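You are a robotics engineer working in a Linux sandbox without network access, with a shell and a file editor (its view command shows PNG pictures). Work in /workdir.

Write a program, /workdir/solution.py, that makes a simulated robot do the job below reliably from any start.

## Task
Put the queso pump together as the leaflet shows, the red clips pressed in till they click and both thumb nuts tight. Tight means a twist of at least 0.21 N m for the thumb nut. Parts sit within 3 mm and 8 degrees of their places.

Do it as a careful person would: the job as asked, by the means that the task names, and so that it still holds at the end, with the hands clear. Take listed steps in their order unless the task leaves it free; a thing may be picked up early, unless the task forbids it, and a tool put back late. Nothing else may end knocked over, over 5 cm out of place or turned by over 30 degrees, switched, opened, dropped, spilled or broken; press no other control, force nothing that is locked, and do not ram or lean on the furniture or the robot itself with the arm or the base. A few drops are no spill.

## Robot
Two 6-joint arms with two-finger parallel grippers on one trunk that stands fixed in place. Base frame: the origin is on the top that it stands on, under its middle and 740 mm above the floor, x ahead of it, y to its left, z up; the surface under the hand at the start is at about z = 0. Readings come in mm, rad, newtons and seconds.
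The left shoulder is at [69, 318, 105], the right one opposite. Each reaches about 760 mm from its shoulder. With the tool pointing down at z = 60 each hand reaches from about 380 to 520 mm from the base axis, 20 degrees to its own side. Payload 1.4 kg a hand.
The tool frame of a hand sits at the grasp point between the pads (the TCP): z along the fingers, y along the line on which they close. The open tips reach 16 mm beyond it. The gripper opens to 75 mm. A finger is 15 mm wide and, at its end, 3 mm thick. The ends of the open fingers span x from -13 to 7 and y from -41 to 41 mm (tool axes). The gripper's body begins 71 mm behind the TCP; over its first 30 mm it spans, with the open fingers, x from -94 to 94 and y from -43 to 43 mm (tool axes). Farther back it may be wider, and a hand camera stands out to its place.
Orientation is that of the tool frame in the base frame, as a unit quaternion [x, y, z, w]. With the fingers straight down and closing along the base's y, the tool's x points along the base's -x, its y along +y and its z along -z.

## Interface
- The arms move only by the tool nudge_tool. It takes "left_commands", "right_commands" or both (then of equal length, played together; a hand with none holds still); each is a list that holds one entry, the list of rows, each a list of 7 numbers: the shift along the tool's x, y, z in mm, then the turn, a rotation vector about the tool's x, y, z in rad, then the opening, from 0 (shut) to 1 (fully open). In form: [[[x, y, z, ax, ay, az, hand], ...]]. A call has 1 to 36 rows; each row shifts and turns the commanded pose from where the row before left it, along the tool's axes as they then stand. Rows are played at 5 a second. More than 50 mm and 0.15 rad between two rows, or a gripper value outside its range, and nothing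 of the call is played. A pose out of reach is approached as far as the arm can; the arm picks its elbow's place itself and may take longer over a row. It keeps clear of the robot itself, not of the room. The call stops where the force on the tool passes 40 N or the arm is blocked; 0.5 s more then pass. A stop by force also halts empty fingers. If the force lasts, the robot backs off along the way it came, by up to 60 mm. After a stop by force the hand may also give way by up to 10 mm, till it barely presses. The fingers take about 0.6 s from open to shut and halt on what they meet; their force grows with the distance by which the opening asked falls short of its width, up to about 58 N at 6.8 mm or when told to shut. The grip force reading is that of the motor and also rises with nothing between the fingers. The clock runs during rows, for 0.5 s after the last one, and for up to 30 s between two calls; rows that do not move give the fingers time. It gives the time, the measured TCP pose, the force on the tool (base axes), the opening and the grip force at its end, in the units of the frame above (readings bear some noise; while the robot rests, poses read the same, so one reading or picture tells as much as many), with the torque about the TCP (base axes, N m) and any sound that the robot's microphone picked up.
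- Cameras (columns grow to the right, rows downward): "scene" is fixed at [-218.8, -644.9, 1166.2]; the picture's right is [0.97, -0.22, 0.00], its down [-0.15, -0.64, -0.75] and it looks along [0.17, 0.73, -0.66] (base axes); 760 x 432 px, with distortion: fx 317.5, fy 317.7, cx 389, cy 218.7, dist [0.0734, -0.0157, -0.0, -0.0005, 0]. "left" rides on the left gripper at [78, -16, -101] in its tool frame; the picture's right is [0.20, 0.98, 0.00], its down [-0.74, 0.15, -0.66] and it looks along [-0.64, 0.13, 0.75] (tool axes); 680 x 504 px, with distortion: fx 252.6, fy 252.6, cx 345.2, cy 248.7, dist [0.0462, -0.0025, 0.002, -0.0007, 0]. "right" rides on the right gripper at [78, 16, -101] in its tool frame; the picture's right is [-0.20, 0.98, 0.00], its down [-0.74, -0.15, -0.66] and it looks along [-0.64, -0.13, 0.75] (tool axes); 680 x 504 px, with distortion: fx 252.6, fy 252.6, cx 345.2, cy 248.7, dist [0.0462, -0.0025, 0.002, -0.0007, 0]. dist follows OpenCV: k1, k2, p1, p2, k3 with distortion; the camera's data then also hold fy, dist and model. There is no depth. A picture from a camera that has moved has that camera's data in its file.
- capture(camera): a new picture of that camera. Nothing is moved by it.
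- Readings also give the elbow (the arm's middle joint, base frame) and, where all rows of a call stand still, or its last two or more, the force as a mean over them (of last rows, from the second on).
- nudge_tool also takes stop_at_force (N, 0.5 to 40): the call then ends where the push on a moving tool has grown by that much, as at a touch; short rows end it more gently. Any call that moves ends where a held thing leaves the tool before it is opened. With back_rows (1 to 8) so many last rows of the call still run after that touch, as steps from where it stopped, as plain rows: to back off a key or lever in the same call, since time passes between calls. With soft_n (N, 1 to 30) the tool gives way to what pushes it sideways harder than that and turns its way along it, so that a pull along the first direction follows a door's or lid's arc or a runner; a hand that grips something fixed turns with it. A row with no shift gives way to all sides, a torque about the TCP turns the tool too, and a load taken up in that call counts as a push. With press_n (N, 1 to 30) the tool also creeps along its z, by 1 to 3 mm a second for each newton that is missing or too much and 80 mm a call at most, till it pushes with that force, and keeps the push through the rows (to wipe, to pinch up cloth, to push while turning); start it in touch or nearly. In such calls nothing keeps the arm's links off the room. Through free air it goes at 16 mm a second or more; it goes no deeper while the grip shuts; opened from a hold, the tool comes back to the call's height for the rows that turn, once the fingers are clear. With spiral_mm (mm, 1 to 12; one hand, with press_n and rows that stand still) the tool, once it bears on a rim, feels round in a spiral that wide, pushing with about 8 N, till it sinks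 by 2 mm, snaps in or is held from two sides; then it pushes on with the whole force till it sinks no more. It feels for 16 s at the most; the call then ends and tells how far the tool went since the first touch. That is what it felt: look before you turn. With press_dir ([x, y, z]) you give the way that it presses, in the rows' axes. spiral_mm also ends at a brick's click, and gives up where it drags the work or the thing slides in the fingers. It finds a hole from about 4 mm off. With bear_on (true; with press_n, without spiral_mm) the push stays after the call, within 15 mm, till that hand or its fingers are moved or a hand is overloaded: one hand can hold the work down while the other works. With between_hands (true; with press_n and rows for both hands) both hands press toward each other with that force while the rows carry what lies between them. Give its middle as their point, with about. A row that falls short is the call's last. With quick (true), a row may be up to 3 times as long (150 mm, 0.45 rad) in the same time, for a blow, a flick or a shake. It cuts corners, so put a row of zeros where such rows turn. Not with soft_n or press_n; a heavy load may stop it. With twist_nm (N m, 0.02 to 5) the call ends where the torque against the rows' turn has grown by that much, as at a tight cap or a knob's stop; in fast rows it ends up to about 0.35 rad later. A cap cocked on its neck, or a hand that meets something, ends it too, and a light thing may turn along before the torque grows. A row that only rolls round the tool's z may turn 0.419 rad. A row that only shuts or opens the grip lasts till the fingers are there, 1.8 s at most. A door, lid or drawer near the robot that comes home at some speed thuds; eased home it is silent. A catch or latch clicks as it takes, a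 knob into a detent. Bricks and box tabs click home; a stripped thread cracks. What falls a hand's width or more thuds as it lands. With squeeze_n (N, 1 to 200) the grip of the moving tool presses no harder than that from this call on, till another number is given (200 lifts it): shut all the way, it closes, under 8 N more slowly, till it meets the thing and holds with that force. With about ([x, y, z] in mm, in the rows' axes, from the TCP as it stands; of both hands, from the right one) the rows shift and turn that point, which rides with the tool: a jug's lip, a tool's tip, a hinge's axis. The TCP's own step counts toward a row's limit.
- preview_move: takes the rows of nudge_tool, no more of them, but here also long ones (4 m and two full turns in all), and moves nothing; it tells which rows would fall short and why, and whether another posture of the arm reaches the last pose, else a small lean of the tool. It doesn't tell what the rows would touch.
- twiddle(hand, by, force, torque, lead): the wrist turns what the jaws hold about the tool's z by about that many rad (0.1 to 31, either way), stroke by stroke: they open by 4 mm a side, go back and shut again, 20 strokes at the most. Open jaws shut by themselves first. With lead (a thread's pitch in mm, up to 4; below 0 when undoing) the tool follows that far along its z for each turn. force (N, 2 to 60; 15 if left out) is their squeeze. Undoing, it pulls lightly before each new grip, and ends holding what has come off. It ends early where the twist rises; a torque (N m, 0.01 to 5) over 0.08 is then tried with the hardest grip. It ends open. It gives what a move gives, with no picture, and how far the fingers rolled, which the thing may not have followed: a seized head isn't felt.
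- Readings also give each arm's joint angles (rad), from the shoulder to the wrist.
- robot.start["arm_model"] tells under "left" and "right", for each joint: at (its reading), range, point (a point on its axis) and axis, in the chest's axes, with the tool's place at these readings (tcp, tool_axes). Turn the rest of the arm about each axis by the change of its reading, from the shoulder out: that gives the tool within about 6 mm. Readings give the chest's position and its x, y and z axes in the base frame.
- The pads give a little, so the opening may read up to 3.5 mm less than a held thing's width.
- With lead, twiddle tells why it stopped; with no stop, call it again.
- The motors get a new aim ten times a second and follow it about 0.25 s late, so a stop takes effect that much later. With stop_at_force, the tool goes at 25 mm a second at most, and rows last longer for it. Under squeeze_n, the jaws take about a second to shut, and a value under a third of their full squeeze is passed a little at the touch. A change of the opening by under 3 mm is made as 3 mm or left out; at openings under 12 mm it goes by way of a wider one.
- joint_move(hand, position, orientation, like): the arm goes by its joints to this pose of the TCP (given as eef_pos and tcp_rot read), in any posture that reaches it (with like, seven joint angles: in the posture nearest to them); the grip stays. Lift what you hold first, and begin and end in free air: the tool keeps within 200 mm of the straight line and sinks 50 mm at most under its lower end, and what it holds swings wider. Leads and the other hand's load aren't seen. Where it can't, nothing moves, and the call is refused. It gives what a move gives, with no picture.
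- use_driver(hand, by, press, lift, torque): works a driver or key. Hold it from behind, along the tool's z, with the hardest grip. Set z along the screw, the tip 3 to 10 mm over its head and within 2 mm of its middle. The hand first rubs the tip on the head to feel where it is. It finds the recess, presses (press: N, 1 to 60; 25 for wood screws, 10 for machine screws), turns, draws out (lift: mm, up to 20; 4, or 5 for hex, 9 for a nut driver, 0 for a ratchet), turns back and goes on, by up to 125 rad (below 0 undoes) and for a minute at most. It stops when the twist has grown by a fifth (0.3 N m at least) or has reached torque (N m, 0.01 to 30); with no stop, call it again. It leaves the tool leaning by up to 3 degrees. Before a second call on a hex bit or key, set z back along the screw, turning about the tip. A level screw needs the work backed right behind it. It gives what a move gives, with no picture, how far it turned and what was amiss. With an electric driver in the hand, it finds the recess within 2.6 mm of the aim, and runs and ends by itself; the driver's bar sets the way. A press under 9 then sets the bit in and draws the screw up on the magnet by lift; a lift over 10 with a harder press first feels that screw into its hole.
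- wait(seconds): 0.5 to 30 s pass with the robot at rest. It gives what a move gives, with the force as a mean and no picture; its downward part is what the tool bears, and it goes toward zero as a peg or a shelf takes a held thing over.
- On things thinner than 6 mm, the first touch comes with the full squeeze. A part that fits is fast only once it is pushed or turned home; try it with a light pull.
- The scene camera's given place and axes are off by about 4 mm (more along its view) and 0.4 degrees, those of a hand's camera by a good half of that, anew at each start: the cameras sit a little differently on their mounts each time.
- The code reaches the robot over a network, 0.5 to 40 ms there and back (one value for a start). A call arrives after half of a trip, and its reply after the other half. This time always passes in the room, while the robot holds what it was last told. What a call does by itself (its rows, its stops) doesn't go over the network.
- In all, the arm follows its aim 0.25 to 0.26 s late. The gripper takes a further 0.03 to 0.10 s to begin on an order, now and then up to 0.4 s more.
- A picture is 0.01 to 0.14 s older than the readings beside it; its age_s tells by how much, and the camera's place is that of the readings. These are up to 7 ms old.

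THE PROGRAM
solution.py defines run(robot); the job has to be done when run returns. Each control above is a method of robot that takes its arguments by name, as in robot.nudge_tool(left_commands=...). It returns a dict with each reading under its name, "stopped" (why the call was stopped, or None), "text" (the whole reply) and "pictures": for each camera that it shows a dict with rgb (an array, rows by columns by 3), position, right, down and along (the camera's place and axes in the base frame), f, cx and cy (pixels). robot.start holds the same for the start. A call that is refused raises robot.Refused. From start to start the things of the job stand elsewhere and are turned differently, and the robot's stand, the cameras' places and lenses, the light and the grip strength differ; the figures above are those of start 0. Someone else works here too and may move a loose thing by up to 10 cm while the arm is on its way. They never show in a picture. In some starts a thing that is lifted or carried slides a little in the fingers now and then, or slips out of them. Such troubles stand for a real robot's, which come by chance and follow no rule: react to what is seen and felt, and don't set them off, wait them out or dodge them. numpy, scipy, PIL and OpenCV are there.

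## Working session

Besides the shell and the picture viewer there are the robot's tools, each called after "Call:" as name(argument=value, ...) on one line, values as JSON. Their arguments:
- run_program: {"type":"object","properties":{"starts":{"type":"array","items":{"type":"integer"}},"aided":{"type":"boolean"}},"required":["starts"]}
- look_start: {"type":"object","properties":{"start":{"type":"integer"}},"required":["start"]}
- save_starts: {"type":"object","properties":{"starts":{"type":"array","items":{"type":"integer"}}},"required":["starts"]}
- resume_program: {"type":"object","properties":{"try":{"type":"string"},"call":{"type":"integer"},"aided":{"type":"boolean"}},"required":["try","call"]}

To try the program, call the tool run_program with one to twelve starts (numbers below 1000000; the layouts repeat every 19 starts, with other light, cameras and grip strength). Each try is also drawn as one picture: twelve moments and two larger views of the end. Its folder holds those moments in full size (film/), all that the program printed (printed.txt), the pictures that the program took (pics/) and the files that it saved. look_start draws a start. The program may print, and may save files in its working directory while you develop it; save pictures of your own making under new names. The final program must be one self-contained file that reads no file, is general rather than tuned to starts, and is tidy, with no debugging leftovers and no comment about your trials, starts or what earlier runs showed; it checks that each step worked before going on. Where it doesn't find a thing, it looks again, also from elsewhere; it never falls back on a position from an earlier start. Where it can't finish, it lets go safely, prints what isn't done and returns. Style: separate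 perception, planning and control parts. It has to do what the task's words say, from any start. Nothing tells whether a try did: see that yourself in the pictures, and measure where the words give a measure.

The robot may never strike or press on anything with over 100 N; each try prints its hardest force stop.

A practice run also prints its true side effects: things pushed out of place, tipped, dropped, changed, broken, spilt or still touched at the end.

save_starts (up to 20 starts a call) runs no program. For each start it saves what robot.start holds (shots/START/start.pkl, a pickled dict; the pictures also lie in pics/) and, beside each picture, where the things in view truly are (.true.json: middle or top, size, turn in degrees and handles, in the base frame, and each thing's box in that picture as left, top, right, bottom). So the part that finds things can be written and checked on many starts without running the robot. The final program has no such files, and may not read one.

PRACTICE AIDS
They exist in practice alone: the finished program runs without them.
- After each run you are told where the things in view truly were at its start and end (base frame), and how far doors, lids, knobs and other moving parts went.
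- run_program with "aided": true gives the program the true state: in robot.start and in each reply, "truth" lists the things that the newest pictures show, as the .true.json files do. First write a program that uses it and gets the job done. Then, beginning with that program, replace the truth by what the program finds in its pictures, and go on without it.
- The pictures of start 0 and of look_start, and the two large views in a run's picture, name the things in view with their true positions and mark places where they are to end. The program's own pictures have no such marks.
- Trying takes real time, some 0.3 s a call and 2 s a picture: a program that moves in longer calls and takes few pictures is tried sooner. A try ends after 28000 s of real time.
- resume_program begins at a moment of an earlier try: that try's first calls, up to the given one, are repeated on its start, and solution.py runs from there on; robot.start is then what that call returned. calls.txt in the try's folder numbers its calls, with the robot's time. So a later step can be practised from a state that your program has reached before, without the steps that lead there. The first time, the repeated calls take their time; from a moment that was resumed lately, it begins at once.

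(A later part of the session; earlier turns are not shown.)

Call:
run_program(starts=[38,40,42,45,48,49,51,54,67,68])

```text
start 38: the program ran to its end; ended at 180 s after 78 calls; force stops 0; side effects: none; picture: runs/022_start38/film.png
truly, at the start (base frame, mm): pump housing middle [325.0, 350.0, 70.0], turned -90.0 degrees; bronze bush middle [160.0, 583.0, 13.0], turned 63.0 degrees; black rotor middle [311.0, 500.0, 29.0], turned -90.0 degrees; white roller middle [249.0, 519.0, 22.0], turned -78.0 degrees; white roller middle [147.0, 673.0, 9.0], turned 85.0 degrees; white roller middle [145.0, 81.0, 10.0], turned 92.0 degrees; white roller middle [388.0, 24.0, 22.0], turned 173.0 degrees; blue retainer middle [256.0, 679.0, 22.0], turned -156.0 degrees; pump tube middle [421.0, 572.0, 19.0], turned 0.0 degrees; clear cover middle [411.0, 135.0, 35.0], turned -90.0 degrees; red tube clip middle [157.0, 248.0, 14.0], turned -166.0 degrees; red tube clip middle [252.0, 111.0, 18.0], turned 140.0 degrees; thumb nut middle [180.0, 432.0, 21.0], turned 88.0 degrees; thumb nut middle [280.0, -23.0, 9.0], turned -56.0 degrees; loose red shirt middle [272.0, -147.0, 44.0], its own corners (two of the hem, then the upper outer ends) [[177.0, -157.0, 5.0], [282.0, -128.0, 2.0], [192.0, -277.0, 12.0], [202.0, -88.0, 1.0]], the middle of its top edge [383.0, -180.0, 5.0], 12% lying open; brown prep board middle [436.0, 350.0, 6.0], turned -90.0 degrees
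truly, at the end (base frame, mm): pump housing middle [325.0, 350.0, 70.0], turned -90.0 degrees; bronze bush middle [160.0, 583.0, 13.0], turned 63.0 degrees; black rotor middle [311.0, 500.0, 29.0], turned -90.0 degrees; white roller middle [249.0, 519.0, 22.0], turned -78.0 degrees; white roller middle [147.0, 673.0, 9.0], turned 85.0 degrees; white roller middle [145.0, 81.0, 10.0], turned 92.0 degrees; white roller middle [388.0, 24.0, 22.0], turned 174.0 degrees; blue retainer middle [256.0, 679.0, 22.0], turned -156.0 degrees; pump tube middle [421.0, 572.0, 19.0], turned 0.0 degrees; clear cover middle [411.0, 135.0, 35.0], turned -90.0 degrees; red tube clip middle [306.0, 78.0, 18.0], turned -122.0 degrees; red tube clip middle [252.0, 111.0, 18.0], turned 140.0 degrees; thumb nut middle [180.0, 432.0, 21.0], turned 88.0 degrees; thumb nut middle [280.0, -23.0, 9.0], turned -56.0 degrees; loose red shirt middle [272.0, -147.0, 44.0], its own corners (two of the hem, then the upper outer ends) [[177.0, -157.0, 5.0], [282.0, -128.0, 2.0], [192.0, -277.0, 12.0], [202.0, -88.0, 1.0]], the middle of its top edge [383.0, -180.0, 5.0], 12% lying open
sim 180s real 312s cpu 50s calls 78; push clip [165. 250.  13.] by [ -28. -106.    0.] c1.1 lean 10 z[18. 18.  4.] | [72] HELD clip

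start 40: the program ran to its end; ended at 279 s after 130 calls; force stops 0; side effects: none; picture: runs/022_start40/film.png
truly, at the start (base frame, mm): pump housing middle [300.0, 279.0, 70.0], turned 79.0 degrees; bronze bush middle [195.0, 684.0, 14.0], turned -166.0 degrees; black rotor middle [295.0, 534.0, 29.0], turned -91.0 degrees; white roller middle [184.0, 582.0, 22.0], turned -72.0 degrees; white roller middle [214.0, 44.0, 22.0], turned 2.0 degrees; white roller middle [307.0, 133.0, 22.0], turned -94.0 degrees; blue retainer middle [398.0, 687.0, 20.0], turned 52.0 degrees; pump tube middle [421.0, 552.0, 19.0], turned -6.0 degrees; clear cover middle [398.0, 69.0, 35.0], turned -95.0 degrees; red tube clip middle [174.0, 180.0, 18.0], turned -137.0 degrees; red tube clip middle [428.0, 298.0, 18.0], turned -89.0 degrees; thumb nut middle [140.0, 228.0, 9.0], turned -102.0 degrees; thumb nut middle [272.0, -17.0, 9.0], turned -45.0 degrees; brown prep board middle [436.0, 350.0, 6.0], turned -90.0 degrees; queso pump leaflet middle [603.0, 350.0, 145.0], turned -90.0 degrees; loose red shirt middle [272.0, -147.0, 44.0], its own corners (two of the hem, then the upper outer ends) [[177.0, -157.0, 5.0], [282.0, -128.0, 2.0], [192.0, -277.0, 12.0], [202.0, -88.0, 1.0]], the middle of its top edge [383.0, -180.0, 5.0], 12% lying open
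truly, at the end (base frame, mm): pump housing middle [300.0, 279.0, 70.0], turned 79.0 degrees; black rotor middle [295.0, 534.0, 29.0], turned -91.0 degrees; white roller middle [214.0, 44.0, 22.0], turned 2.0 degrees; white roller middle [307.0, 133.0, 22.0], turned -94.0 degrees; blue retainer middle [398.0, 687.0, 20.0], turned 52.0 degrees; pump tube middle [421.0, 552.0, 19.0], turned -6.0 degrees; clear cover middle [398.0, 69.0, 35.0], turned -95.0 degrees; red tube clip middle [173.0, 184.0, 18.0], turned -130.0 degrees; red tube clip middle [428.0, 298.0, 18.0], turned -89.0 degrees; thumb nut middle [238.0, 130.0, 21.0], turned -104.0 degrees; thumb nut middle [272.0, -17.0, 9.0], turned -45.0 degrees; loose red shirt middle [272.0, -147.0, 44.0], its own corners (two of the hem, then the upper outer ends) [[177.0, -157.0, 5.0], [282.0, -128.0, 2.0], [192.0, -277.0, 12.0], [202.0, -88.0, 1.0]], the middle of its top edge [383.0, -180.0, 5.0], 12% lying open
sim 279s real 447s cpu 61s calls 130; push nut [132. 228.   9.] by [-21. -77.   0.] c2.0 lean 10 z[22. 15. 15.] | [70] nut: the fingers stop 10 mm from their place | [84] nut: the fingers stop 10 mm from their place | [95] nut: the left arm was stopped: fell short | push nut [126. 222.   9.] by [-21. -77.   0.] c2.0 lean 20 z[5. 5. 5.] | [123] HELD nut

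start 42: the program ran to its end; ended at 180 s after 80 calls; force stops 0; side effects: none; picture: runs/022_start42/film.png
truly, at the start (base frame, mm): pump housing middle [327.0, 352.0, 70.0], turned -89.0 degrees; bronze bush middle [470.0, 414.0, 17.0], turned -119.0 degrees; black rotor middle [415.0, 533.0, 29.0], turned -62.0 degrees; white roller middle [262.0, 697.0, 9.0], turned -172.0 degrees; white roller middle [144.0, 479.0, 9.0], turned 89.0 degrees; white roller middle [223.0, -14.0, 9.0], turned 180.0 degrees; white roller middle [247.0, 108.0, 22.0], turned -3.0 degrees; blue retainer middle [308.0, 567.0, 22.0], turned -84.0 degrees; pump tube middle [464.0, 668.0, 19.0], turned 114.0 degrees; clear cover middle [411.0, 135.0, 35.0], turned -90.0 degrees; red tube clip middle [159.0, 159.0, 15.0], turned -76.0 degrees; red tube clip middle [319.0, 140.0, 18.0], turned -150.0 degrees; thumb nut middle [155.0, 388.0, 14.0], turned 127.0 degrees; thumb nut middle [358.0, 10.0, 14.0], turned 178.0 degrees; loose red shirt middle [272.0, -147.0, 44.0], its own corners (two of the hem, then the upper outer ends) [[177.0, -157.0, 5.0], [282.0, -128.0, 2.0], [192.0, -277.0, 12.0], [202.0, -88.0, 1.0]], the middle of its top edge [383.0, -180.0, 5.0], 12% lying open; brown prep board middle [436.0, 350.0, 6.0], turned -90.0 degrees
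truly, at the end (base frame, mm): pump housing middle [327.0, 352.0, 70.0], turned -89.0 degrees; bronze bush middle [470.0, 414.0, 17.0], turned -119.0 degrees; black rotor middle [415.0, 533.0, 29.0], turned -62.0 degrees; white roller middle [262.0, 697.0, 9.0], turned -172.0 degrees; white roller middle [144.0, 479.0, 9.0], turned 89.0 degrees; white roller middle [223.0, -14.0, 9.0], turned 180.0 degrees; white roller middle [247.0, 108.0, 22.0], turned -3.0 degrees; blue retainer middle [308.0, 567.0, 22.0], turned -84.0 degrees; pump tube middle [464.0, 668.0, 19.0], turned 114.0 degrees; clear cover middle [411.0, 135.0, 35.0], turned -90.0 degrees; red tube clip middle [159.0, 159.0, 15.0], turned -76.0 degrees; red tube clip middle [319.0, 140.0, 18.0], turned -150.0 degrees; thumb nut middle [217.0, 515.0, 27.0], turned -90.0 degrees; thumb nut middle [358.0, 10.0, 14.0], turned 178.0 degrees; loose red shirt middle [272.0, -147.0, 44.0], its own corners (two of the hem, then the upper outer ends) [[177.0, -157.0, 5.0], [282.0, -128.0, 2.0], [192.0, -277.0, 12.0], [202.0, -88.0, 1.0]], the middle of its top edge [383.0, -180.0, 5.0], 12% lying open
sim 180s real 316s cpu 48s calls 80; push nut [154. 390.  13.] by [-13.  48.   0.] c0.8 lean 0 z[16. 16.  3.] | [74] HELD nut

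start 45: the program ran to its end; ended at 177 s after 76 calls; force stops 0; side effects: none; picture: runs/022_start45/film.png
truly, at the start (base frame, mm): pump housing middle [325.0, -50.0, 70.0], turned -90.0 degrees; bronze bush middle [458.0, 40.0, 17.0], turned -10.0 degrees; black rotor middle [297.0, 115.0, 29.0], turned 149.0 degrees; white roller middle [243.0, 181.0, 22.0], turned 44.0 degrees; white roller middle [145.0, 250.0, 9.0], turned -86.0 degrees; white roller middle [188.0, -369.0, 22.0], turned 21.0 degrees; white roller middle [437.0, -143.0, 22.0], turned -7.0 degrees; blue retainer middle [311.0, 262.0, 22.0], turned -20.0 degrees; pump tube middle [421.0, 172.0, 19.0], turned 0.0 degrees; clear cover middle [411.0, -265.0, 35.0], turned -90.0 degrees; red tube clip middle [180.0, -90.0, 18.0], turned 130.0 degrees; red tube clip middle [310.0, -388.0, 13.0], turned -46.0 degrees; thumb nut middle [133.0, -99.0, 9.0], turned -9.0 degrees; thumb nut middle [323.0, -278.0, 21.0], turned -179.0 degrees; brown prep board middle [436.0, -50.0, 6.0], turned -90.0 degrees; loose red shirt middle [272.0, -547.0, 44.0], its own corners (two of the hem, then the upper outer ends) [[177.0, -557.0, 5.0], [282.0, -528.0, 2.0], [192.0, -677.0, 12.0], [202.0, -488.0, 1.0]], the middle of its top edge [383.0, -580.0, 5.0], 12% lying open
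truly, at the end (base frame, mm): pump housing middle [325.0, -50.0, 70.0], turned -90.0 degrees; bronze bush middle [458.0, 40.0, 17.0], turned -10.0 degrees; black rotor middle [297.0, 115.0, 29.0], turned 149.0 degrees; white roller middle [243.0, 181.0, 22.0], turned 44.0 degrees; white roller middle [226.0, 235.0, 21.0], turned 180.0 degrees; white roller middle [188.0, -369.0, 22.0], turned 21.0 degrees; white roller middle [437.0, -143.0, 22.0], turned -7.0 degrees; blue retainer middle [311.0, 262.0, 22.0], turned -20.0 degrees; pump tube middle [421.0, 172.0, 19.0], turned 0.0 degrees; clear cover middle [411.0, -265.0, 35.0], turned -90.0 degrees; red tube clip middle [180.0, -90.0, 18.0], turned 130.0 degrees; red tube clip middle [310.0, -388.0, 13.0], turned -46.0 degrees; thumb nut middle [133.0, -99.0, 9.0], turned -9.0 degrees; thumb nut middle [323.0, -278.0, 21.0], turned -179.0 degrees; loose red shirt middle [272.0, -547.0, 44.0], its own corners (two of the hem, then the upper outer ends) [[177.0, -557.0, 5.0], [282.0, -528.0, 2.0], [192.0, -677.0, 12.0], [202.0, -488.0, 1.0]], the middle of its top edge [383.0, -580.0, 5.0], 12% lying open
sim 177s real 299s cpu 49s calls 76; [70] HELD roller

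start 48: the program ran to its end; ended at 390 s after 155 calls; force stops 0; side effects: none; picture: runs/022_start48/film.png
truly, at the start (base frame, mm): pump housing middle [316.0, 356.0, 70.0], turned -87.0 degrees; bronze bush middle [251.0, 680.0, 17.0], turned -109.0 degrees; black rotor middle [183.0, 670.0, 29.0], turned -173.0 degrees; white roller middle [318.0, 663.0, 22.0], turned -33.0 degrees; white roller middle [180.0, 485.0, 22.0], turned 146.0 degrees; white roller middle [271.0, 36.0, 22.0], turned -69.0 degrees; blue retainer middle [304.0, 570.0, 22.0], turned -87.0 degrees; pump tube middle [402.0, 582.0, 19.0], turned 3.0 degrees; clear cover middle [411.0, 145.0, 35.0], turned -87.0 degrees; red tube clip middle [266.0, 477.0, 18.0], turned 156.0 degrees; thumb nut middle [240.0, 227.0, 21.0], turned 163.0 degrees; thumb nut middle [257.0, 98.0, 21.0], turned 126.0 degrees; brown prep board middle [427.0, 361.0, 6.0], turned -87.0 degrees; queso pump leaflet middle [594.0, 368.0, 145.0], turned -87.0 degrees; loose red shirt middle [272.0, -147.0, 44.0], its own corners (two of the hem, then the upper outer ends) [[177.0, -157.0, 5.0], [282.0, -128.0, 2.0], [192.0, -277.0, 12.0], [202.0, -88.0, 1.0]], the middle of its top edge [383.0, -180.0, 5.0], 12% lying open
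truly, at the end (base frame, mm): pump housing middle [316.0, 356.0, 70.0], turned -87.0 degrees; bronze bush middle [251.0, 680.0, 17.0], turned -109.0 degrees; black rotor middle [183.0, 670.0, 29.0], turned -173.0 degrees; white roller middle [318.0, 663.0, 22.0], turned -33.0 degrees; white roller middle [180.0, 485.0, 22.0], turned 146.0 degrees; white roller middle [271.0, 36.0, 22.0], turned -69.0 degrees; blue retainer middle [304.0, 570.0, 22.0], turned -87.0 degrees; pump tube middle [402.0, 582.0, 19.0], turned 3.0 degrees; clear cover middle [411.0, 145.0, 35.0], turned -87.0 degrees; red tube clip middle [138.0, 297.0, 12.0], turned 133.0 degrees; red tube clip middle [266.0, 477.0, 18.0], turned 156.0 degrees; thumb nut middle [240.0, 227.0, 21.0], turned 163.0 degrees; thumb nut middle [257.0, 98.0, 21.0], turned 126.0 degrees; loose red shirt middle [272.0, -147.0, 44.0], its own corners (two of the hem, then the upper outer ends) [[177.0, -157.0, 5.0], [282.0, -128.0, 2.0], [192.0, -277.0, 12.0], [202.0, -88.0, 1.0]], the middle of its top edge [383.0, -180.0, 5.0], 12% lying open
sim 390s real 552s cpu 100s calls 155; [46] clip: the left arm was stopped: fell short | push clip [141. 291.  11.] by [ -6. 140.   0.] c4.1 lean 30 z[26. 19. 19.] | [65] clip: it is not where it was | [80] clip: the left arm was stopped: fell short | push clip [140. 293.  12.] by [ -6. 140.   0.] c4.4 lean 30 z[27. 20. 20.] | [98] clip: it is not where it was | [113] clip: the left arm was stopped: fell short | push clip [138. 292.  12.] by [ -6. 140.   0.] c4.9 lean 30 z[27. 20. 20.] | [131] clip: it is not where it was | [154] clip: the left arm was stopped: fell short | [154] the clip could not be put in

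start 49: the program ran to its end; ended at 409 s after 192 calls; force stops 0; side effects: none; picture: runs/022_start49/film.png
truly, at the start (base frame, mm): pump housing middle [325.0, 350.0, 70.0], turned -90.0 degrees; bronze bush middle [233.0, 473.0, 17.0], turned 44.0 degrees; black rotor middle [311.0, 500.0, 29.0], turned -90.0 degrees; white roller middle [260.0, 673.0, 22.0], turned -122.0 degrees; white roller middle [217.0, 678.0, 22.0], turned -35.0 degrees; white roller middle [148.0, 60.0, 10.0], turned -7.0 degrees; blue retainer middle [161.0, 570.0, 21.0], turned -165.0 degrees; pump tube middle [421.0, 572.0, 19.0], turned 0.0 degrees; clear cover middle [411.0, 135.0, 35.0], turned -90.0 degrees; red tube clip middle [237.0, 235.0, 18.0], turned 38.0 degrees; red tube clip middle [226.0, 135.0, 29.0], turned -90.0 degrees; thumb nut middle [128.0, 239.0, 9.0], turned 131.0 degrees; thumb nut middle [304.0, 107.0, 21.0], turned -117.0 degrees; brown prep board middle [436.0, 350.0, 6.0], turned -90.0 degrees; queso pump leaflet middle [603.0, 350.0, 145.0], turned -90.0 degrees; loose red shirt middle [272.0, -147.0, 44.0], its own corners (two of the hem, then the upper outer ends) [[177.0, -157.0, 5.0], [282.0, -128.0, 2.0], [192.0, -277.0, 12.0], [202.0, -88.0, 1.0]], the middle of its top edge [383.0, -180.0, 5.0], 12% lying open
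truly, at the end (base frame, mm): pump housing middle [325.0, 350.0, 70.0], turned -90.0 degrees; bronze bush middle [233.0, 473.0, 17.0], turned 44.0 degrees; black rotor middle [311.0, 500.0, 29.0], turned -90.0 degrees; white roller middle [260.0, 673.0, 22.0], turned -122.0 degrees; white roller middle [217.0, 678.0, 22.0], turned -36.0 degrees; white roller middle [148.0, 60.0, 10.0], turned -7.0 degrees; blue retainer middle [161.0, 570.0, 21.0], turned -165.0 degrees; pump tube middle [421.0, 572.0, 19.0], turned 0.0 degrees; clear cover middle [411.0, 135.0, 35.0], turned -90.0 degrees; red tube clip middle [237.0, 235.0, 18.0], turned 38.0 degrees; red tube clip middle [225.0, 135.0, 29.0], turned -87.0 degrees; thumb nut middle [123.0, 253.0, 9.0], turned 128.0 degrees; thumb nut middle [304.0, 107.0, 21.0], turned -117.0 degrees; loose red shirt middle [272.0, -147.0, 44.0], its own corners (two of the hem, then the upper outer ends) [[177.0, -157.0, 5.0], [282.0, -128.0, 2.0], [192.0, -277.0, 12.0], [202.0, -88.0, 1.0]], the middle of its top edge [383.0, -180.0, 5.0], 12% lying open; folded crew shirt middle [346.0, -278.0, -289.0], turned -89.0 degrees; folded crew shirt middle [361.0, -281.0, -309.0], turned -91.0 degrees
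sim 409s real 558s cpu 82s calls 192; push nut [116. 236.   9.] by [ 20. -77.   0.] c2.3 lean 20 z[23. 16. 16.] | push nut [113. 238.   9.] by [ 20. -77.   0.] c2.4 lean 20 z[24. 17. 17.] | push nut [113. 237.   9.] by [ 20. -77.   0.] c2.4 lean 20 z[23. 16. 16.] | [105] nut: it is not where it was | [116] nut: it is not where it was | push nut [113. 238.   9.] by [ 20. -77.   0.] c2.4 lean 20 z[23. 16. 16.] | push nut [112. 249.   9.] by [  28. -106.    0.] c3.5 lean 30 z[24. 17. 17.] | push nut [113. 249.   9.] by [  28. -106.    0.] c2.8 lean 30 z[24. 17. 17.] | [191] the nut could not be put in

start 51: the program ran to its end; ended at 241 s after 98 calls; force stops 0; side effects: none; picture: runs/022_start51/film.png
truly, at the start (base frame, mm): pump housing middle [325.0, 350.0, 70.0], turned -90.0 degrees; bronze bush middle [279.0, 666.0, 17.0], turned -89.0 degrees; black rotor middle [311.0, 500.0, 29.0], turned -90.0 degrees; white roller middle [422.0, 479.0, 22.0], turned -162.0 degrees; white roller middle [183.0, 539.0, 22.0], turned -100.0 degrees; white roller middle [129.0, 101.0, 10.0], turned -11.0 degrees; blue retainer middle [181.0, 486.0, 22.0], turned -162.0 degrees; pump tube middle [423.0, 603.0, 19.0], turned -3.0 degrees; clear cover middle [411.0, 135.0, 35.0], turned -90.0 degrees; red tube clip middle [156.0, 346.0, 14.0], turned 131.0 degrees; red tube clip middle [467.0, 271.0, 18.0], turned -2.0 degrees; thumb nut middle [223.0, 184.0, 21.0], turned 3.0 degrees; thumb nut middle [446.0, 344.0, 21.0], turned 89.0 degrees; loose red shirt middle [272.0, -147.0, 44.0], its own corners (two of the hem, then the upper outer ends) [[177.0, -157.0, 5.0], [282.0, -128.0, 2.0], [192.0, -277.0, 12.0], [202.0, -88.0, 1.0]],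 the middle of its top edge [383.0, -180.0, 5.0], 12% lying open; brown prep board middle [436.0, 350.0, 6.0], turned -90.0 degrees
truly, at the end (base frame, mm): pump housing middle [325.0, 350.0, 70.0], turned -90.0 degrees; bronze bush middle [279.0, 666.0, 17.0], turned -89.0 degrees; black rotor middle [311.0, 500.0, 29.0], turned -90.0 degrees; white roller middle [422.0, 479.0, 22.0], turned -162.0 degrees; white roller middle [183.0, 539.0, 22.0], turned -100.0 degrees; white roller middle [129.0, 101.0, 10.0], turned -11.0 degrees; blue retainer middle [181.0, 486.0, 22.0], turned -162.0 degrees; pump tube middle [423.0, 603.0, 19.0], turned -3.0 degrees; clear cover middle [411.0, 135.0, 35.0], turned -90.0 degrees; red tube clip middle [226.0, 599.0, 18.0], turned -120.0 degrees; red tube clip middle [467.0, 271.0, 18.0], turned -2.0 degrees; thumb nut middle [223.0, 184.0, 21.0], turned 3.0 degrees; thumb nut middle [446.0, 344.0, 21.0], turned 89.0 degrees; loose red shirt middle [272.0, -147.0, 44.0], its own corners (two of the hem, then the upper outer ends) [[177.0, -157.0, 5.0], [282.0, -128.0, 2.0], [192.0, -277.0, 12.0], [202.0, -88.0, 1.0]], the middle of its top edge [383.0, -180.0, 5.0], 12% lying open
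sim 242s real 407s cpu 69s calls 98; [47] clip: the left arm was stopped: fell short | push clip [146. 350.  13.] by [-0. 80.  0.] c2.8 lean 10 z[26. 19. 19.] | push clip [139. 350.  12.] by [-0. 80.  0.] c3.4 lean 30 z[6. 6. 6.] | [92] HELD clip

start 54: the program ran to its end; ended at 243 s after 98 calls; force stops 0; side effects: none; picture: runs/022_start54/film.png
truly, at the start (base frame, mm): pump housing middle [212.0, 69.0, 68.0], turned 2.0 degrees; bronze bush middle [407.0, 67.0, 17.0], turned -102.0 degrees; white roller middle [276.0, 277.0, 22.0], turned -46.0 degrees; white roller middle [444.0, 190.0, 22.0], turned -24.0 degrees; white roller middle [327.0, -163.0, 22.0], turned 111.0 degrees; blue retainer middle [283.0, 360.0, 22.0], turned 44.0 degrees; pump tube middle [415.0, 339.0, 19.0], turned -7.0 degrees; clear cover middle [411.0, -165.0, 35.0], turned -90.0 degrees; red tube clip middle [263.0, -103.0, 18.0], turned -92.0 degrees; red tube clip middle [357.0, 54.0, 18.0], turned -81.0 degrees; thumb nut middle [149.0, -63.0, 15.0], turned 112.0 degrees; thumb nut middle [344.0, -291.0, 14.0], turned 50.0 degrees; loose red shirt middle [272.0, -447.0, 44.0], its own corners (two of the hem, then the upper outer ends) [[177.0, -457.0, 5.0], [282.0, -428.0, 2.0], [192.0, -577.0, 12.0], [202.0, -388.0, 1.0]], the middle of its top edge [383.0, -480.0, 5.0], 12% lying open; brown prep board middle [436.0, 50.0, 6.0], turned -90.0 degrees; queso pump leaflet middle [603.0, 50.0, 145.0], turned -90.0 degrees
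truly, at the end (base frame, mm): pump housing middle [212.0, 69.0, 68.0], turned 2.0 degrees; bronze bush middle [407.0, 67.0, 17.0], turned -101.0 degrees; black rotor middle [186.0, 359.0, 29.0], turned 86.0 degrees; white roller middle [276.0, 277.0, 22.0], turned -46.0 degrees; white roller middle [444.0, 190.0, 22.0], turned -24.0 degrees; white roller middle [298.0, -214.0, 22.0], turned 111.0 degrees; white roller middle [327.0, -163.0, 22.0], turned 111.0 degrees; blue retainer middle [283.0, 360.0, 22.0], turned 44.0 degrees; pump tube middle [415.0, 339.0, 19.0], turned -7.0 degrees; clear cover middle [411.0, -165.0, 35.0], turned -90.0 degrees; red tube clip middle [263.0, -103.0, 18.0], turned -92.0 degrees; red tube clip middle [357.0, 54.0, 18.0], turned -81.0 degrees; thumb nut middle [149.0, -63.0, 15.0], turned 112.0 degrees; thumb nut middle [344.0, -291.0, 14.0], turned 50.0 degrees; loose red shirt middle [272.0, -448.0, 43.0], its own corners (two of the hem, then the upper outer ends) [[177.0, -457.0, 5.0], [282.0, -428.0, 2.0], [192.0, -577.0, 12.0], [202.0, -388.0, 1.0]], the middle of its top edge [383.0, -480.0, 5.0], 12% lying open
sim 243s real 496s cpu 54s calls 98; [74] roller: the grasp does not fit | [91] HELD roller

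start 67: the program ran to its end; ended at 529 s after 210 calls; force stops 0; side effects: none; picture: runs/022_start67/film.png
truly, at the start (base frame, mm): pump housing middle [316.0, 356.0, 70.0], turned -87.0 degrees; black rotor middle [183.0, 670.0, 29.0], turned -173.0 degrees; white roller middle [318.0, 663.0, 22.0], turned -33.0 degrees; white roller middle [160.0, 51.0, 10.0], turned -147.0 degrees; white roller middle [271.0, 36.0, 22.0], turned -69.0 degrees; blue retainer middle [304.0, 570.0, 22.0], turned -87.0 degrees; pump tube middle [402.0, 582.0, 19.0], turned 3.0 degrees; clear cover middle [411.0, 145.0, 35.0], turned -87.0 degrees; red tube clip middle [142.0, 295.0, 13.0], turned 135.0 degrees; thumb nut middle [240.0, 227.0, 21.0], turned 163.0 degrees; thumb nut middle [257.0, 98.0, 21.0], turned 126.0 degrees; brown prep board middle [427.0, 361.0, 6.0], turned -87.0 degrees; queso pump leaflet middle [594.0, 368.0, 145.0], turned -87.0 degrees; loose red shirt middle [272.0, -147.0, 44.0], its own corners (two of the hem, then the upper outer ends) [[177.0, -157.0, 5.0], [282.0, -128.0, 2.0], [192.0, -277.0, 12.0], [202.0, -88.0, 1.0]], the middle of its top edge [383.0, -180.0, 5.0], 12% lying open
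truly, at the end (base frame, mm): pump housing middle [316.0, 356.0, 70.0], turned -87.0 degrees; bronze bush middle [251.0, 680.0, 17.0], turned -109.0 degrees; white roller middle [318.0, 663.0, 22.0], turned -33.0 degrees; white roller middle [180.0, 485.0, 22.0], turned 146.0 degrees; white roller middle [160.0, 51.0, 10.0], turned -147.0 degrees; white roller middle [271.0, 36.0, 22.0], turned -69.0 degrees; blue retainer middle [304.0, 570.0, 22.0], turned -87.0 degrees; pump tube middle [402.0, 582.0, 19.0], turned 3.0 degrees; clear cover middle [411.0, 145.0, 35.0], turned -87.0 degrees; red tube clip middle [139.0, 297.0, 12.0], turned 133.0 degrees; red tube clip middle [266.0, 477.0, 18.0], turned 156.0 degrees; thumb nut middle [240.0, 227.0, 21.0], turned 163.0 degrees; thumb nut middle [257.0, 98.0, 21.0], turned 126.0 degrees; loose red shirt middle [264.0, -168.0, 37.0], its own corners (two of the hem, then the upper outer ends) [[156.0, -211.0, 4.0], [252.0, -148.0, 2.0], [221.0, -312.0, 12.0], [176.0, -111.0, 1.0]], the middle of its top edge [388.0, -175.0, 4.0], 13% lying open
sim 529s real 1209s cpu 135s calls 210; [44] clip: the left arm was stopped: fell short | push clip [140. 291.  11.] by [ -6. 140.   0.] c4.0 lean 30 z[25. 18. 18.] | [83] clip: it is not where it was | [89] the left arm was stopped: fell short | [95] clip: it is not where it was | [118] clip: the left arm was stopped: fell short | push clip [140. 294.  12.] by [ -6. 140.   0.] c4.2 lean 30 z[27. 20. 20.] | [148] clip: the left arm was stopped: fell short | push clip [139. 295.  12.] by [ -6. 140.   0.] c4.0 lean 30 z[27. 20. 20.] | [181] clip: it is not where it was | [209] clip: it is not where it was | [209] the clip could not be put in

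start 68: the program ran to its end; ended at 230 s after 101 calls; force stops 0; side effects: none; picture: runs/022_start68/film.png
truly, at the start (base frame, mm): pump housing middle [325.0, 350.0, 70.0], turned -90.0 degrees; black rotor middle [311.0, 500.0, 29.0], turned -90.0 degrees; white roller middle [148.0, 60.0, 10.0], turned -7.0 degrees; white roller middle [319.0, 35.0, 22.0], turned -98.0 degrees; blue retainer middle [161.0, 570.0, 21.0], turned -165.0 degrees; pump tube middle [421.0, 572.0, 19.0], turned 0.0 degrees; clear cover middle [411.0, 135.0, 35.0], turned -90.0 degrees; red tube clip middle [237.0, 235.0, 18.0], turned 38.0 degrees; red tube clip middle [226.0, 135.0, 29.0], turned -90.0 degrees; thumb nut middle [128.0, 239.0, 9.0], turned 131.0 degrees; thumb nut middle [304.0, 107.0, 21.0], turned -117.0 degrees; brown prep board middle [436.0, 350.0, 6.0], turned -90.0 degrees; queso pump leaflet middle [603.0, 350.0, 145.0], turned -90.0 degrees; loose red shirt middle [272.0, -147.0, 44.0], its own corners (two of the hem, then the upper outer ends) [[177.0, -157.0, 5.0], [282.0, -128.0, 2.0], [192.0, -277.0, 12.0], [202.0, -88.0, 1.0]], the middle of its top edge [383.0, -180.0, 5.0], 12% lying open
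truly, at the end (base frame, mm): pump housing middle [325.0, 350.0, 70.0], turned -90.0 degrees; bronze bush middle [233.0, 473.0, 17.0], turned 44.0 degrees; black rotor middle [311.0, 500.0, 29.0], turned -90.0 degrees; white roller middle [148.0, 60.0, 10.0], turned -7.0 degrees; white roller middle [319.0, 35.0, 22.0], turned -98.0 degrees; pump tube middle [421.0, 572.0, 19.0], turned 0.0 degrees; clear cover middle [411.0, 135.0, 35.0], turned -90.0 degrees; red tube clip middle [237.0, 235.0, 18.0], turned 38.0 degrees; red tube clip middle [226.0, 135.0, 29.0], turned -90.0 degrees; thumb nut middle [298.0, 170.0, 21.0], turned 5.0 degrees; thumb nut middle [304.0, 107.0, 21.0], turned -117.0 degrees; loose red shirt middle [272.0, -147.0, 44.0], its own corners (two of the hem, then the upper outer ends) [[177.0, -157.0, 5.0], [282.0, -128.0, 2.0], [192.0, -277.0, 12.0], [202.0, -88.0, 1.0]], the middle of its top edge [383.0, -180.0, 5.0], 12% lying open
sim 230s real 375s cpu 60s calls 101; [46] nut: the left arm was stopped: fell short | push nut [114. 238.   9.] by [ 20. -77.   0.] c2.4 lean 20 z[23. 16. 16.] | [68] nut: the left arm was stopped: fell short | push nut [115. 244.   9.] by [  -0. -110.    0.] c2.9 lean 30 z[6. 6. 6.] | [95] HELD nut
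```

```bash
cd /workdir; sed -n '2,30p' runs/022_start48/log.txt | cut -c1-220; sed -n '40,66p' runs/022_start48/calls.txt | cut -c1-200; echo; sed -n '2,20p' runs/022_start68/log.txt | cut -c1-200; cat dev/rec.py
```

```text
[38 65s] choose clip None
[42 103s]  follow_part clip True 0.80/927 0.86/492 [140.8 291.1  11.4] tilt 78 ov1
[42 103s] inspected clip ['ov2', 'ov3']
[42 103s] hook error Traceback (most recent call last):
  File "/workdir/dev/hook.py", line 28, in w
    try: after(r,*a,**k)
         ~~~~~^^^^^^^^^^
  File "<string>", line 28, in <lambda>
  File "/workdir/dev/hook.py", line 55, in save
    with open(f'ck_{s.robot.n:04d}_{tag}.pkl','wb') as f: Pk(f).dump(obj)
                                                          ~~~~~~~~~~^^^^^
AttributeError: Can't get local object 'near.<locals>.<lambda>'

[42 103s] choose clip None
[43 110s]   reply fell short {}
[46 113s] !! clip: the left arm was stopped: fell short
[46 113s] choose clip None
[50 131s]  land miss [-0.5 -0.5  0.4]
[53 142s] PUSHED push clip [141. 291.  11.] by [ -6. 140.   0.] c4.1 lean 30 z[26. 19. 19.]
[61 155s] hunt clip [135. 431.  11.] True [142. 306.  24.]
[61 155s] choose clip None
[65 166s]  follow_part clip False 0.20/1201 0.25/660 [141.7 305.6  24.4] tilt 54 ov4
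[65 166s] !! clip: it is not where it was
[71 175s] hunt clip [142. 306.  24.] True [140. 294.  12.]
[71 175s] choose clip None
[76 188s]  follow_part clip True 0.79/748 0.87/361 [140.4 293.1  12.2] tilt 90 ov5
[76 188s] inspected clip ['ov6', 'ov7']
[76 188s] hook error Traceback (most recent call last):
  File "/workdir/dev/hook.py", line 28, in w
40 95.3 s capture
41 103.3 s nudge_tool
42 103.4 s capture
43 109.6 s nudge_tool
44 110.4 s joint_move
45 111.9 s nudge_tool
46 112.7 s joint_move
47 125.6 s nudge_tool
48 127.6 s nudge_tool
49 128.7 s nudge_tool
50 131.2 s nudge_tool
51 138.5 s nudge_tool
52 140.1 s nudge_tool
53 141.7 s nudge_tool
54 143.5 s nudge_tool
55 145.9 s nudge_tool
56 145.9 s capture
57 147.2 s nudge_tool
58 149.8 s nudge_tool
59 149.8 s capture
60 155.2 s nudge_tool
61 155.2 s capture
62 162.9 s nudge_tool
63 162.9 s capture
64 165.8 s nudge_tool
65 165.8 s capture
66 168.0 s nudge_tool

[37 62s] choose nut None
[42 101s]  follow_part nut True 0.89/587 0.88/249 [113.8 237.6   9. ] tilt 0 ov1
[42 101s] inspected nut ['ov2', 'ov3']
[42 101s] hook error Traceback (most recent call last):
  File "/workdir/dev/hook.py", line 28, in w
    try: after(r,*a,**k)
         ~~~~~^^^^^^^^^^
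  File "<string>", line 28, in <lambda>
  File "/workdir/dev/hook.py", line 55, in save
    with open(f'ck_{s.robot.n:04d}_{tag}.pkl','wb') as f: Pk(f).dump(obj)
                                                          ~~~~~~~~~~^^^^^
AttributeError: Can't get local object 'near.<locals>.<lambda>'

[42 101s] choose nut None
[43 110s]   reply fell short {}
[46 113s] !! nut: the left arm was stopped: fell short
[46 113s] choose nut None
[49 123s]  land miss [ 0.4  0.3 -0.6]
[52 130s] PUSHED push nut [114. 238.   9.] by [ 20. -77.   0.] c2.4 lean 20 z[23. 16. 16.]
"""development: records every call and reply"""
import pickle,time,os
class Rec:
    def __init__(s,robot,record=True):
        s.r=robot; s.start=robot.start; s.Refused=robot.Refused; s.f=open('rec.pkl' if record else os.devnull,'wb'); pickle.dump(('start',{},robot.start),s.f); s.n=0; s.time=robot.start.get('time',0); s.truth=[]; s.last=None
    def __getattr__(s,name):
        fn=getattr(s.r,name)
        def call(**kw):
            s.n+=1
            try: r=fn(**kw)
            except s.Refused as e:
                pickle.dump((name,kw,('refused',str(e))),s.f); s.f.flush(); raise
            s.time=r.get('time',s.time); s.truth=r.get('truth') or s.truth; s.last=r
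            pickle.dump((name,kw,r),s.f); s.f.flush(); return r
        return call
def load(path):
    out=[]
    with open(path,'rb') as f:
        while True:
            try: out.append(pickle.load(f))
            except EOFError: return out
```

```bash
cd /workdir; wc -l src/*; ls dev runs | head -100
```

```text
    39 src/00_head.py
    92 src/10_geometry.py
   292 src/20_shapes.py
   132 src/25_parts.py
   121 src/30_kinematics.py
   238 src/40_picture.py
   133 src/42_housing.py
    85 src/44_site.py
   197 src/46_parts.py
    88 src/48_tracking.py
   220 src/50_terrain.py
   173 src/55_grasping.py
    97 src/56_pushing.py
    59 src/58_views.py
   157 src/70_control.py
   157 src/75_touch.py
    91 src/80_crew.py
   114 src/82_finding.py
   238 src/85_handling.py
   100 src/90_job.py
  2823 total
dev:
__pycache__
arm0.py
ba.py
ba0.py
ba1.py
ba2.py
ba3.py
ba4.py
both.sh
cal1.py
cal11.pkl
cal2.py
cam.py
ck.py
data.py
fake.py
fing.py
fr.py
h_clip.py
h_collect.py
h_job.py
h_near.py
h_nut.py
h_prev.py
hook.py
kin.py
lay.py
mont.py
ov.py
pump.py
rec.py
sights.pkl
t_board.py
t_board2.py
t_cal.py
t_model.py
t_near.py
t_parts.py
t_plan.py
t_push.py
t_rad.py
t_route.py
t_seat.py
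t_self.py
t_self2.py
t_sight.py
t_twin.py
t_why.py
t_why2.py
t_why3.py
watch.py
x11.pkl

runs:
002_start10
003_start11
004_start11
005_start11
006_start11
007_start0
007_start1
008_start10
008_start12
008_start16
008_start17
008_start2
008_start3
008_start4
008_start5
008_start6
008_start7
008_start8
008_start9
009_start0
010_start6
010_start8
011_start6
012_start6
013_start6
014_start6
015_start1
015_start11
015_start12
015_start13
015_start14
015_start15
015_start17
015_start18
015_start3
015_start5
015_start8
015_start9
016_start19
016_start21
016_start22
016_start23
016_start26
016_start27
016_start28
```

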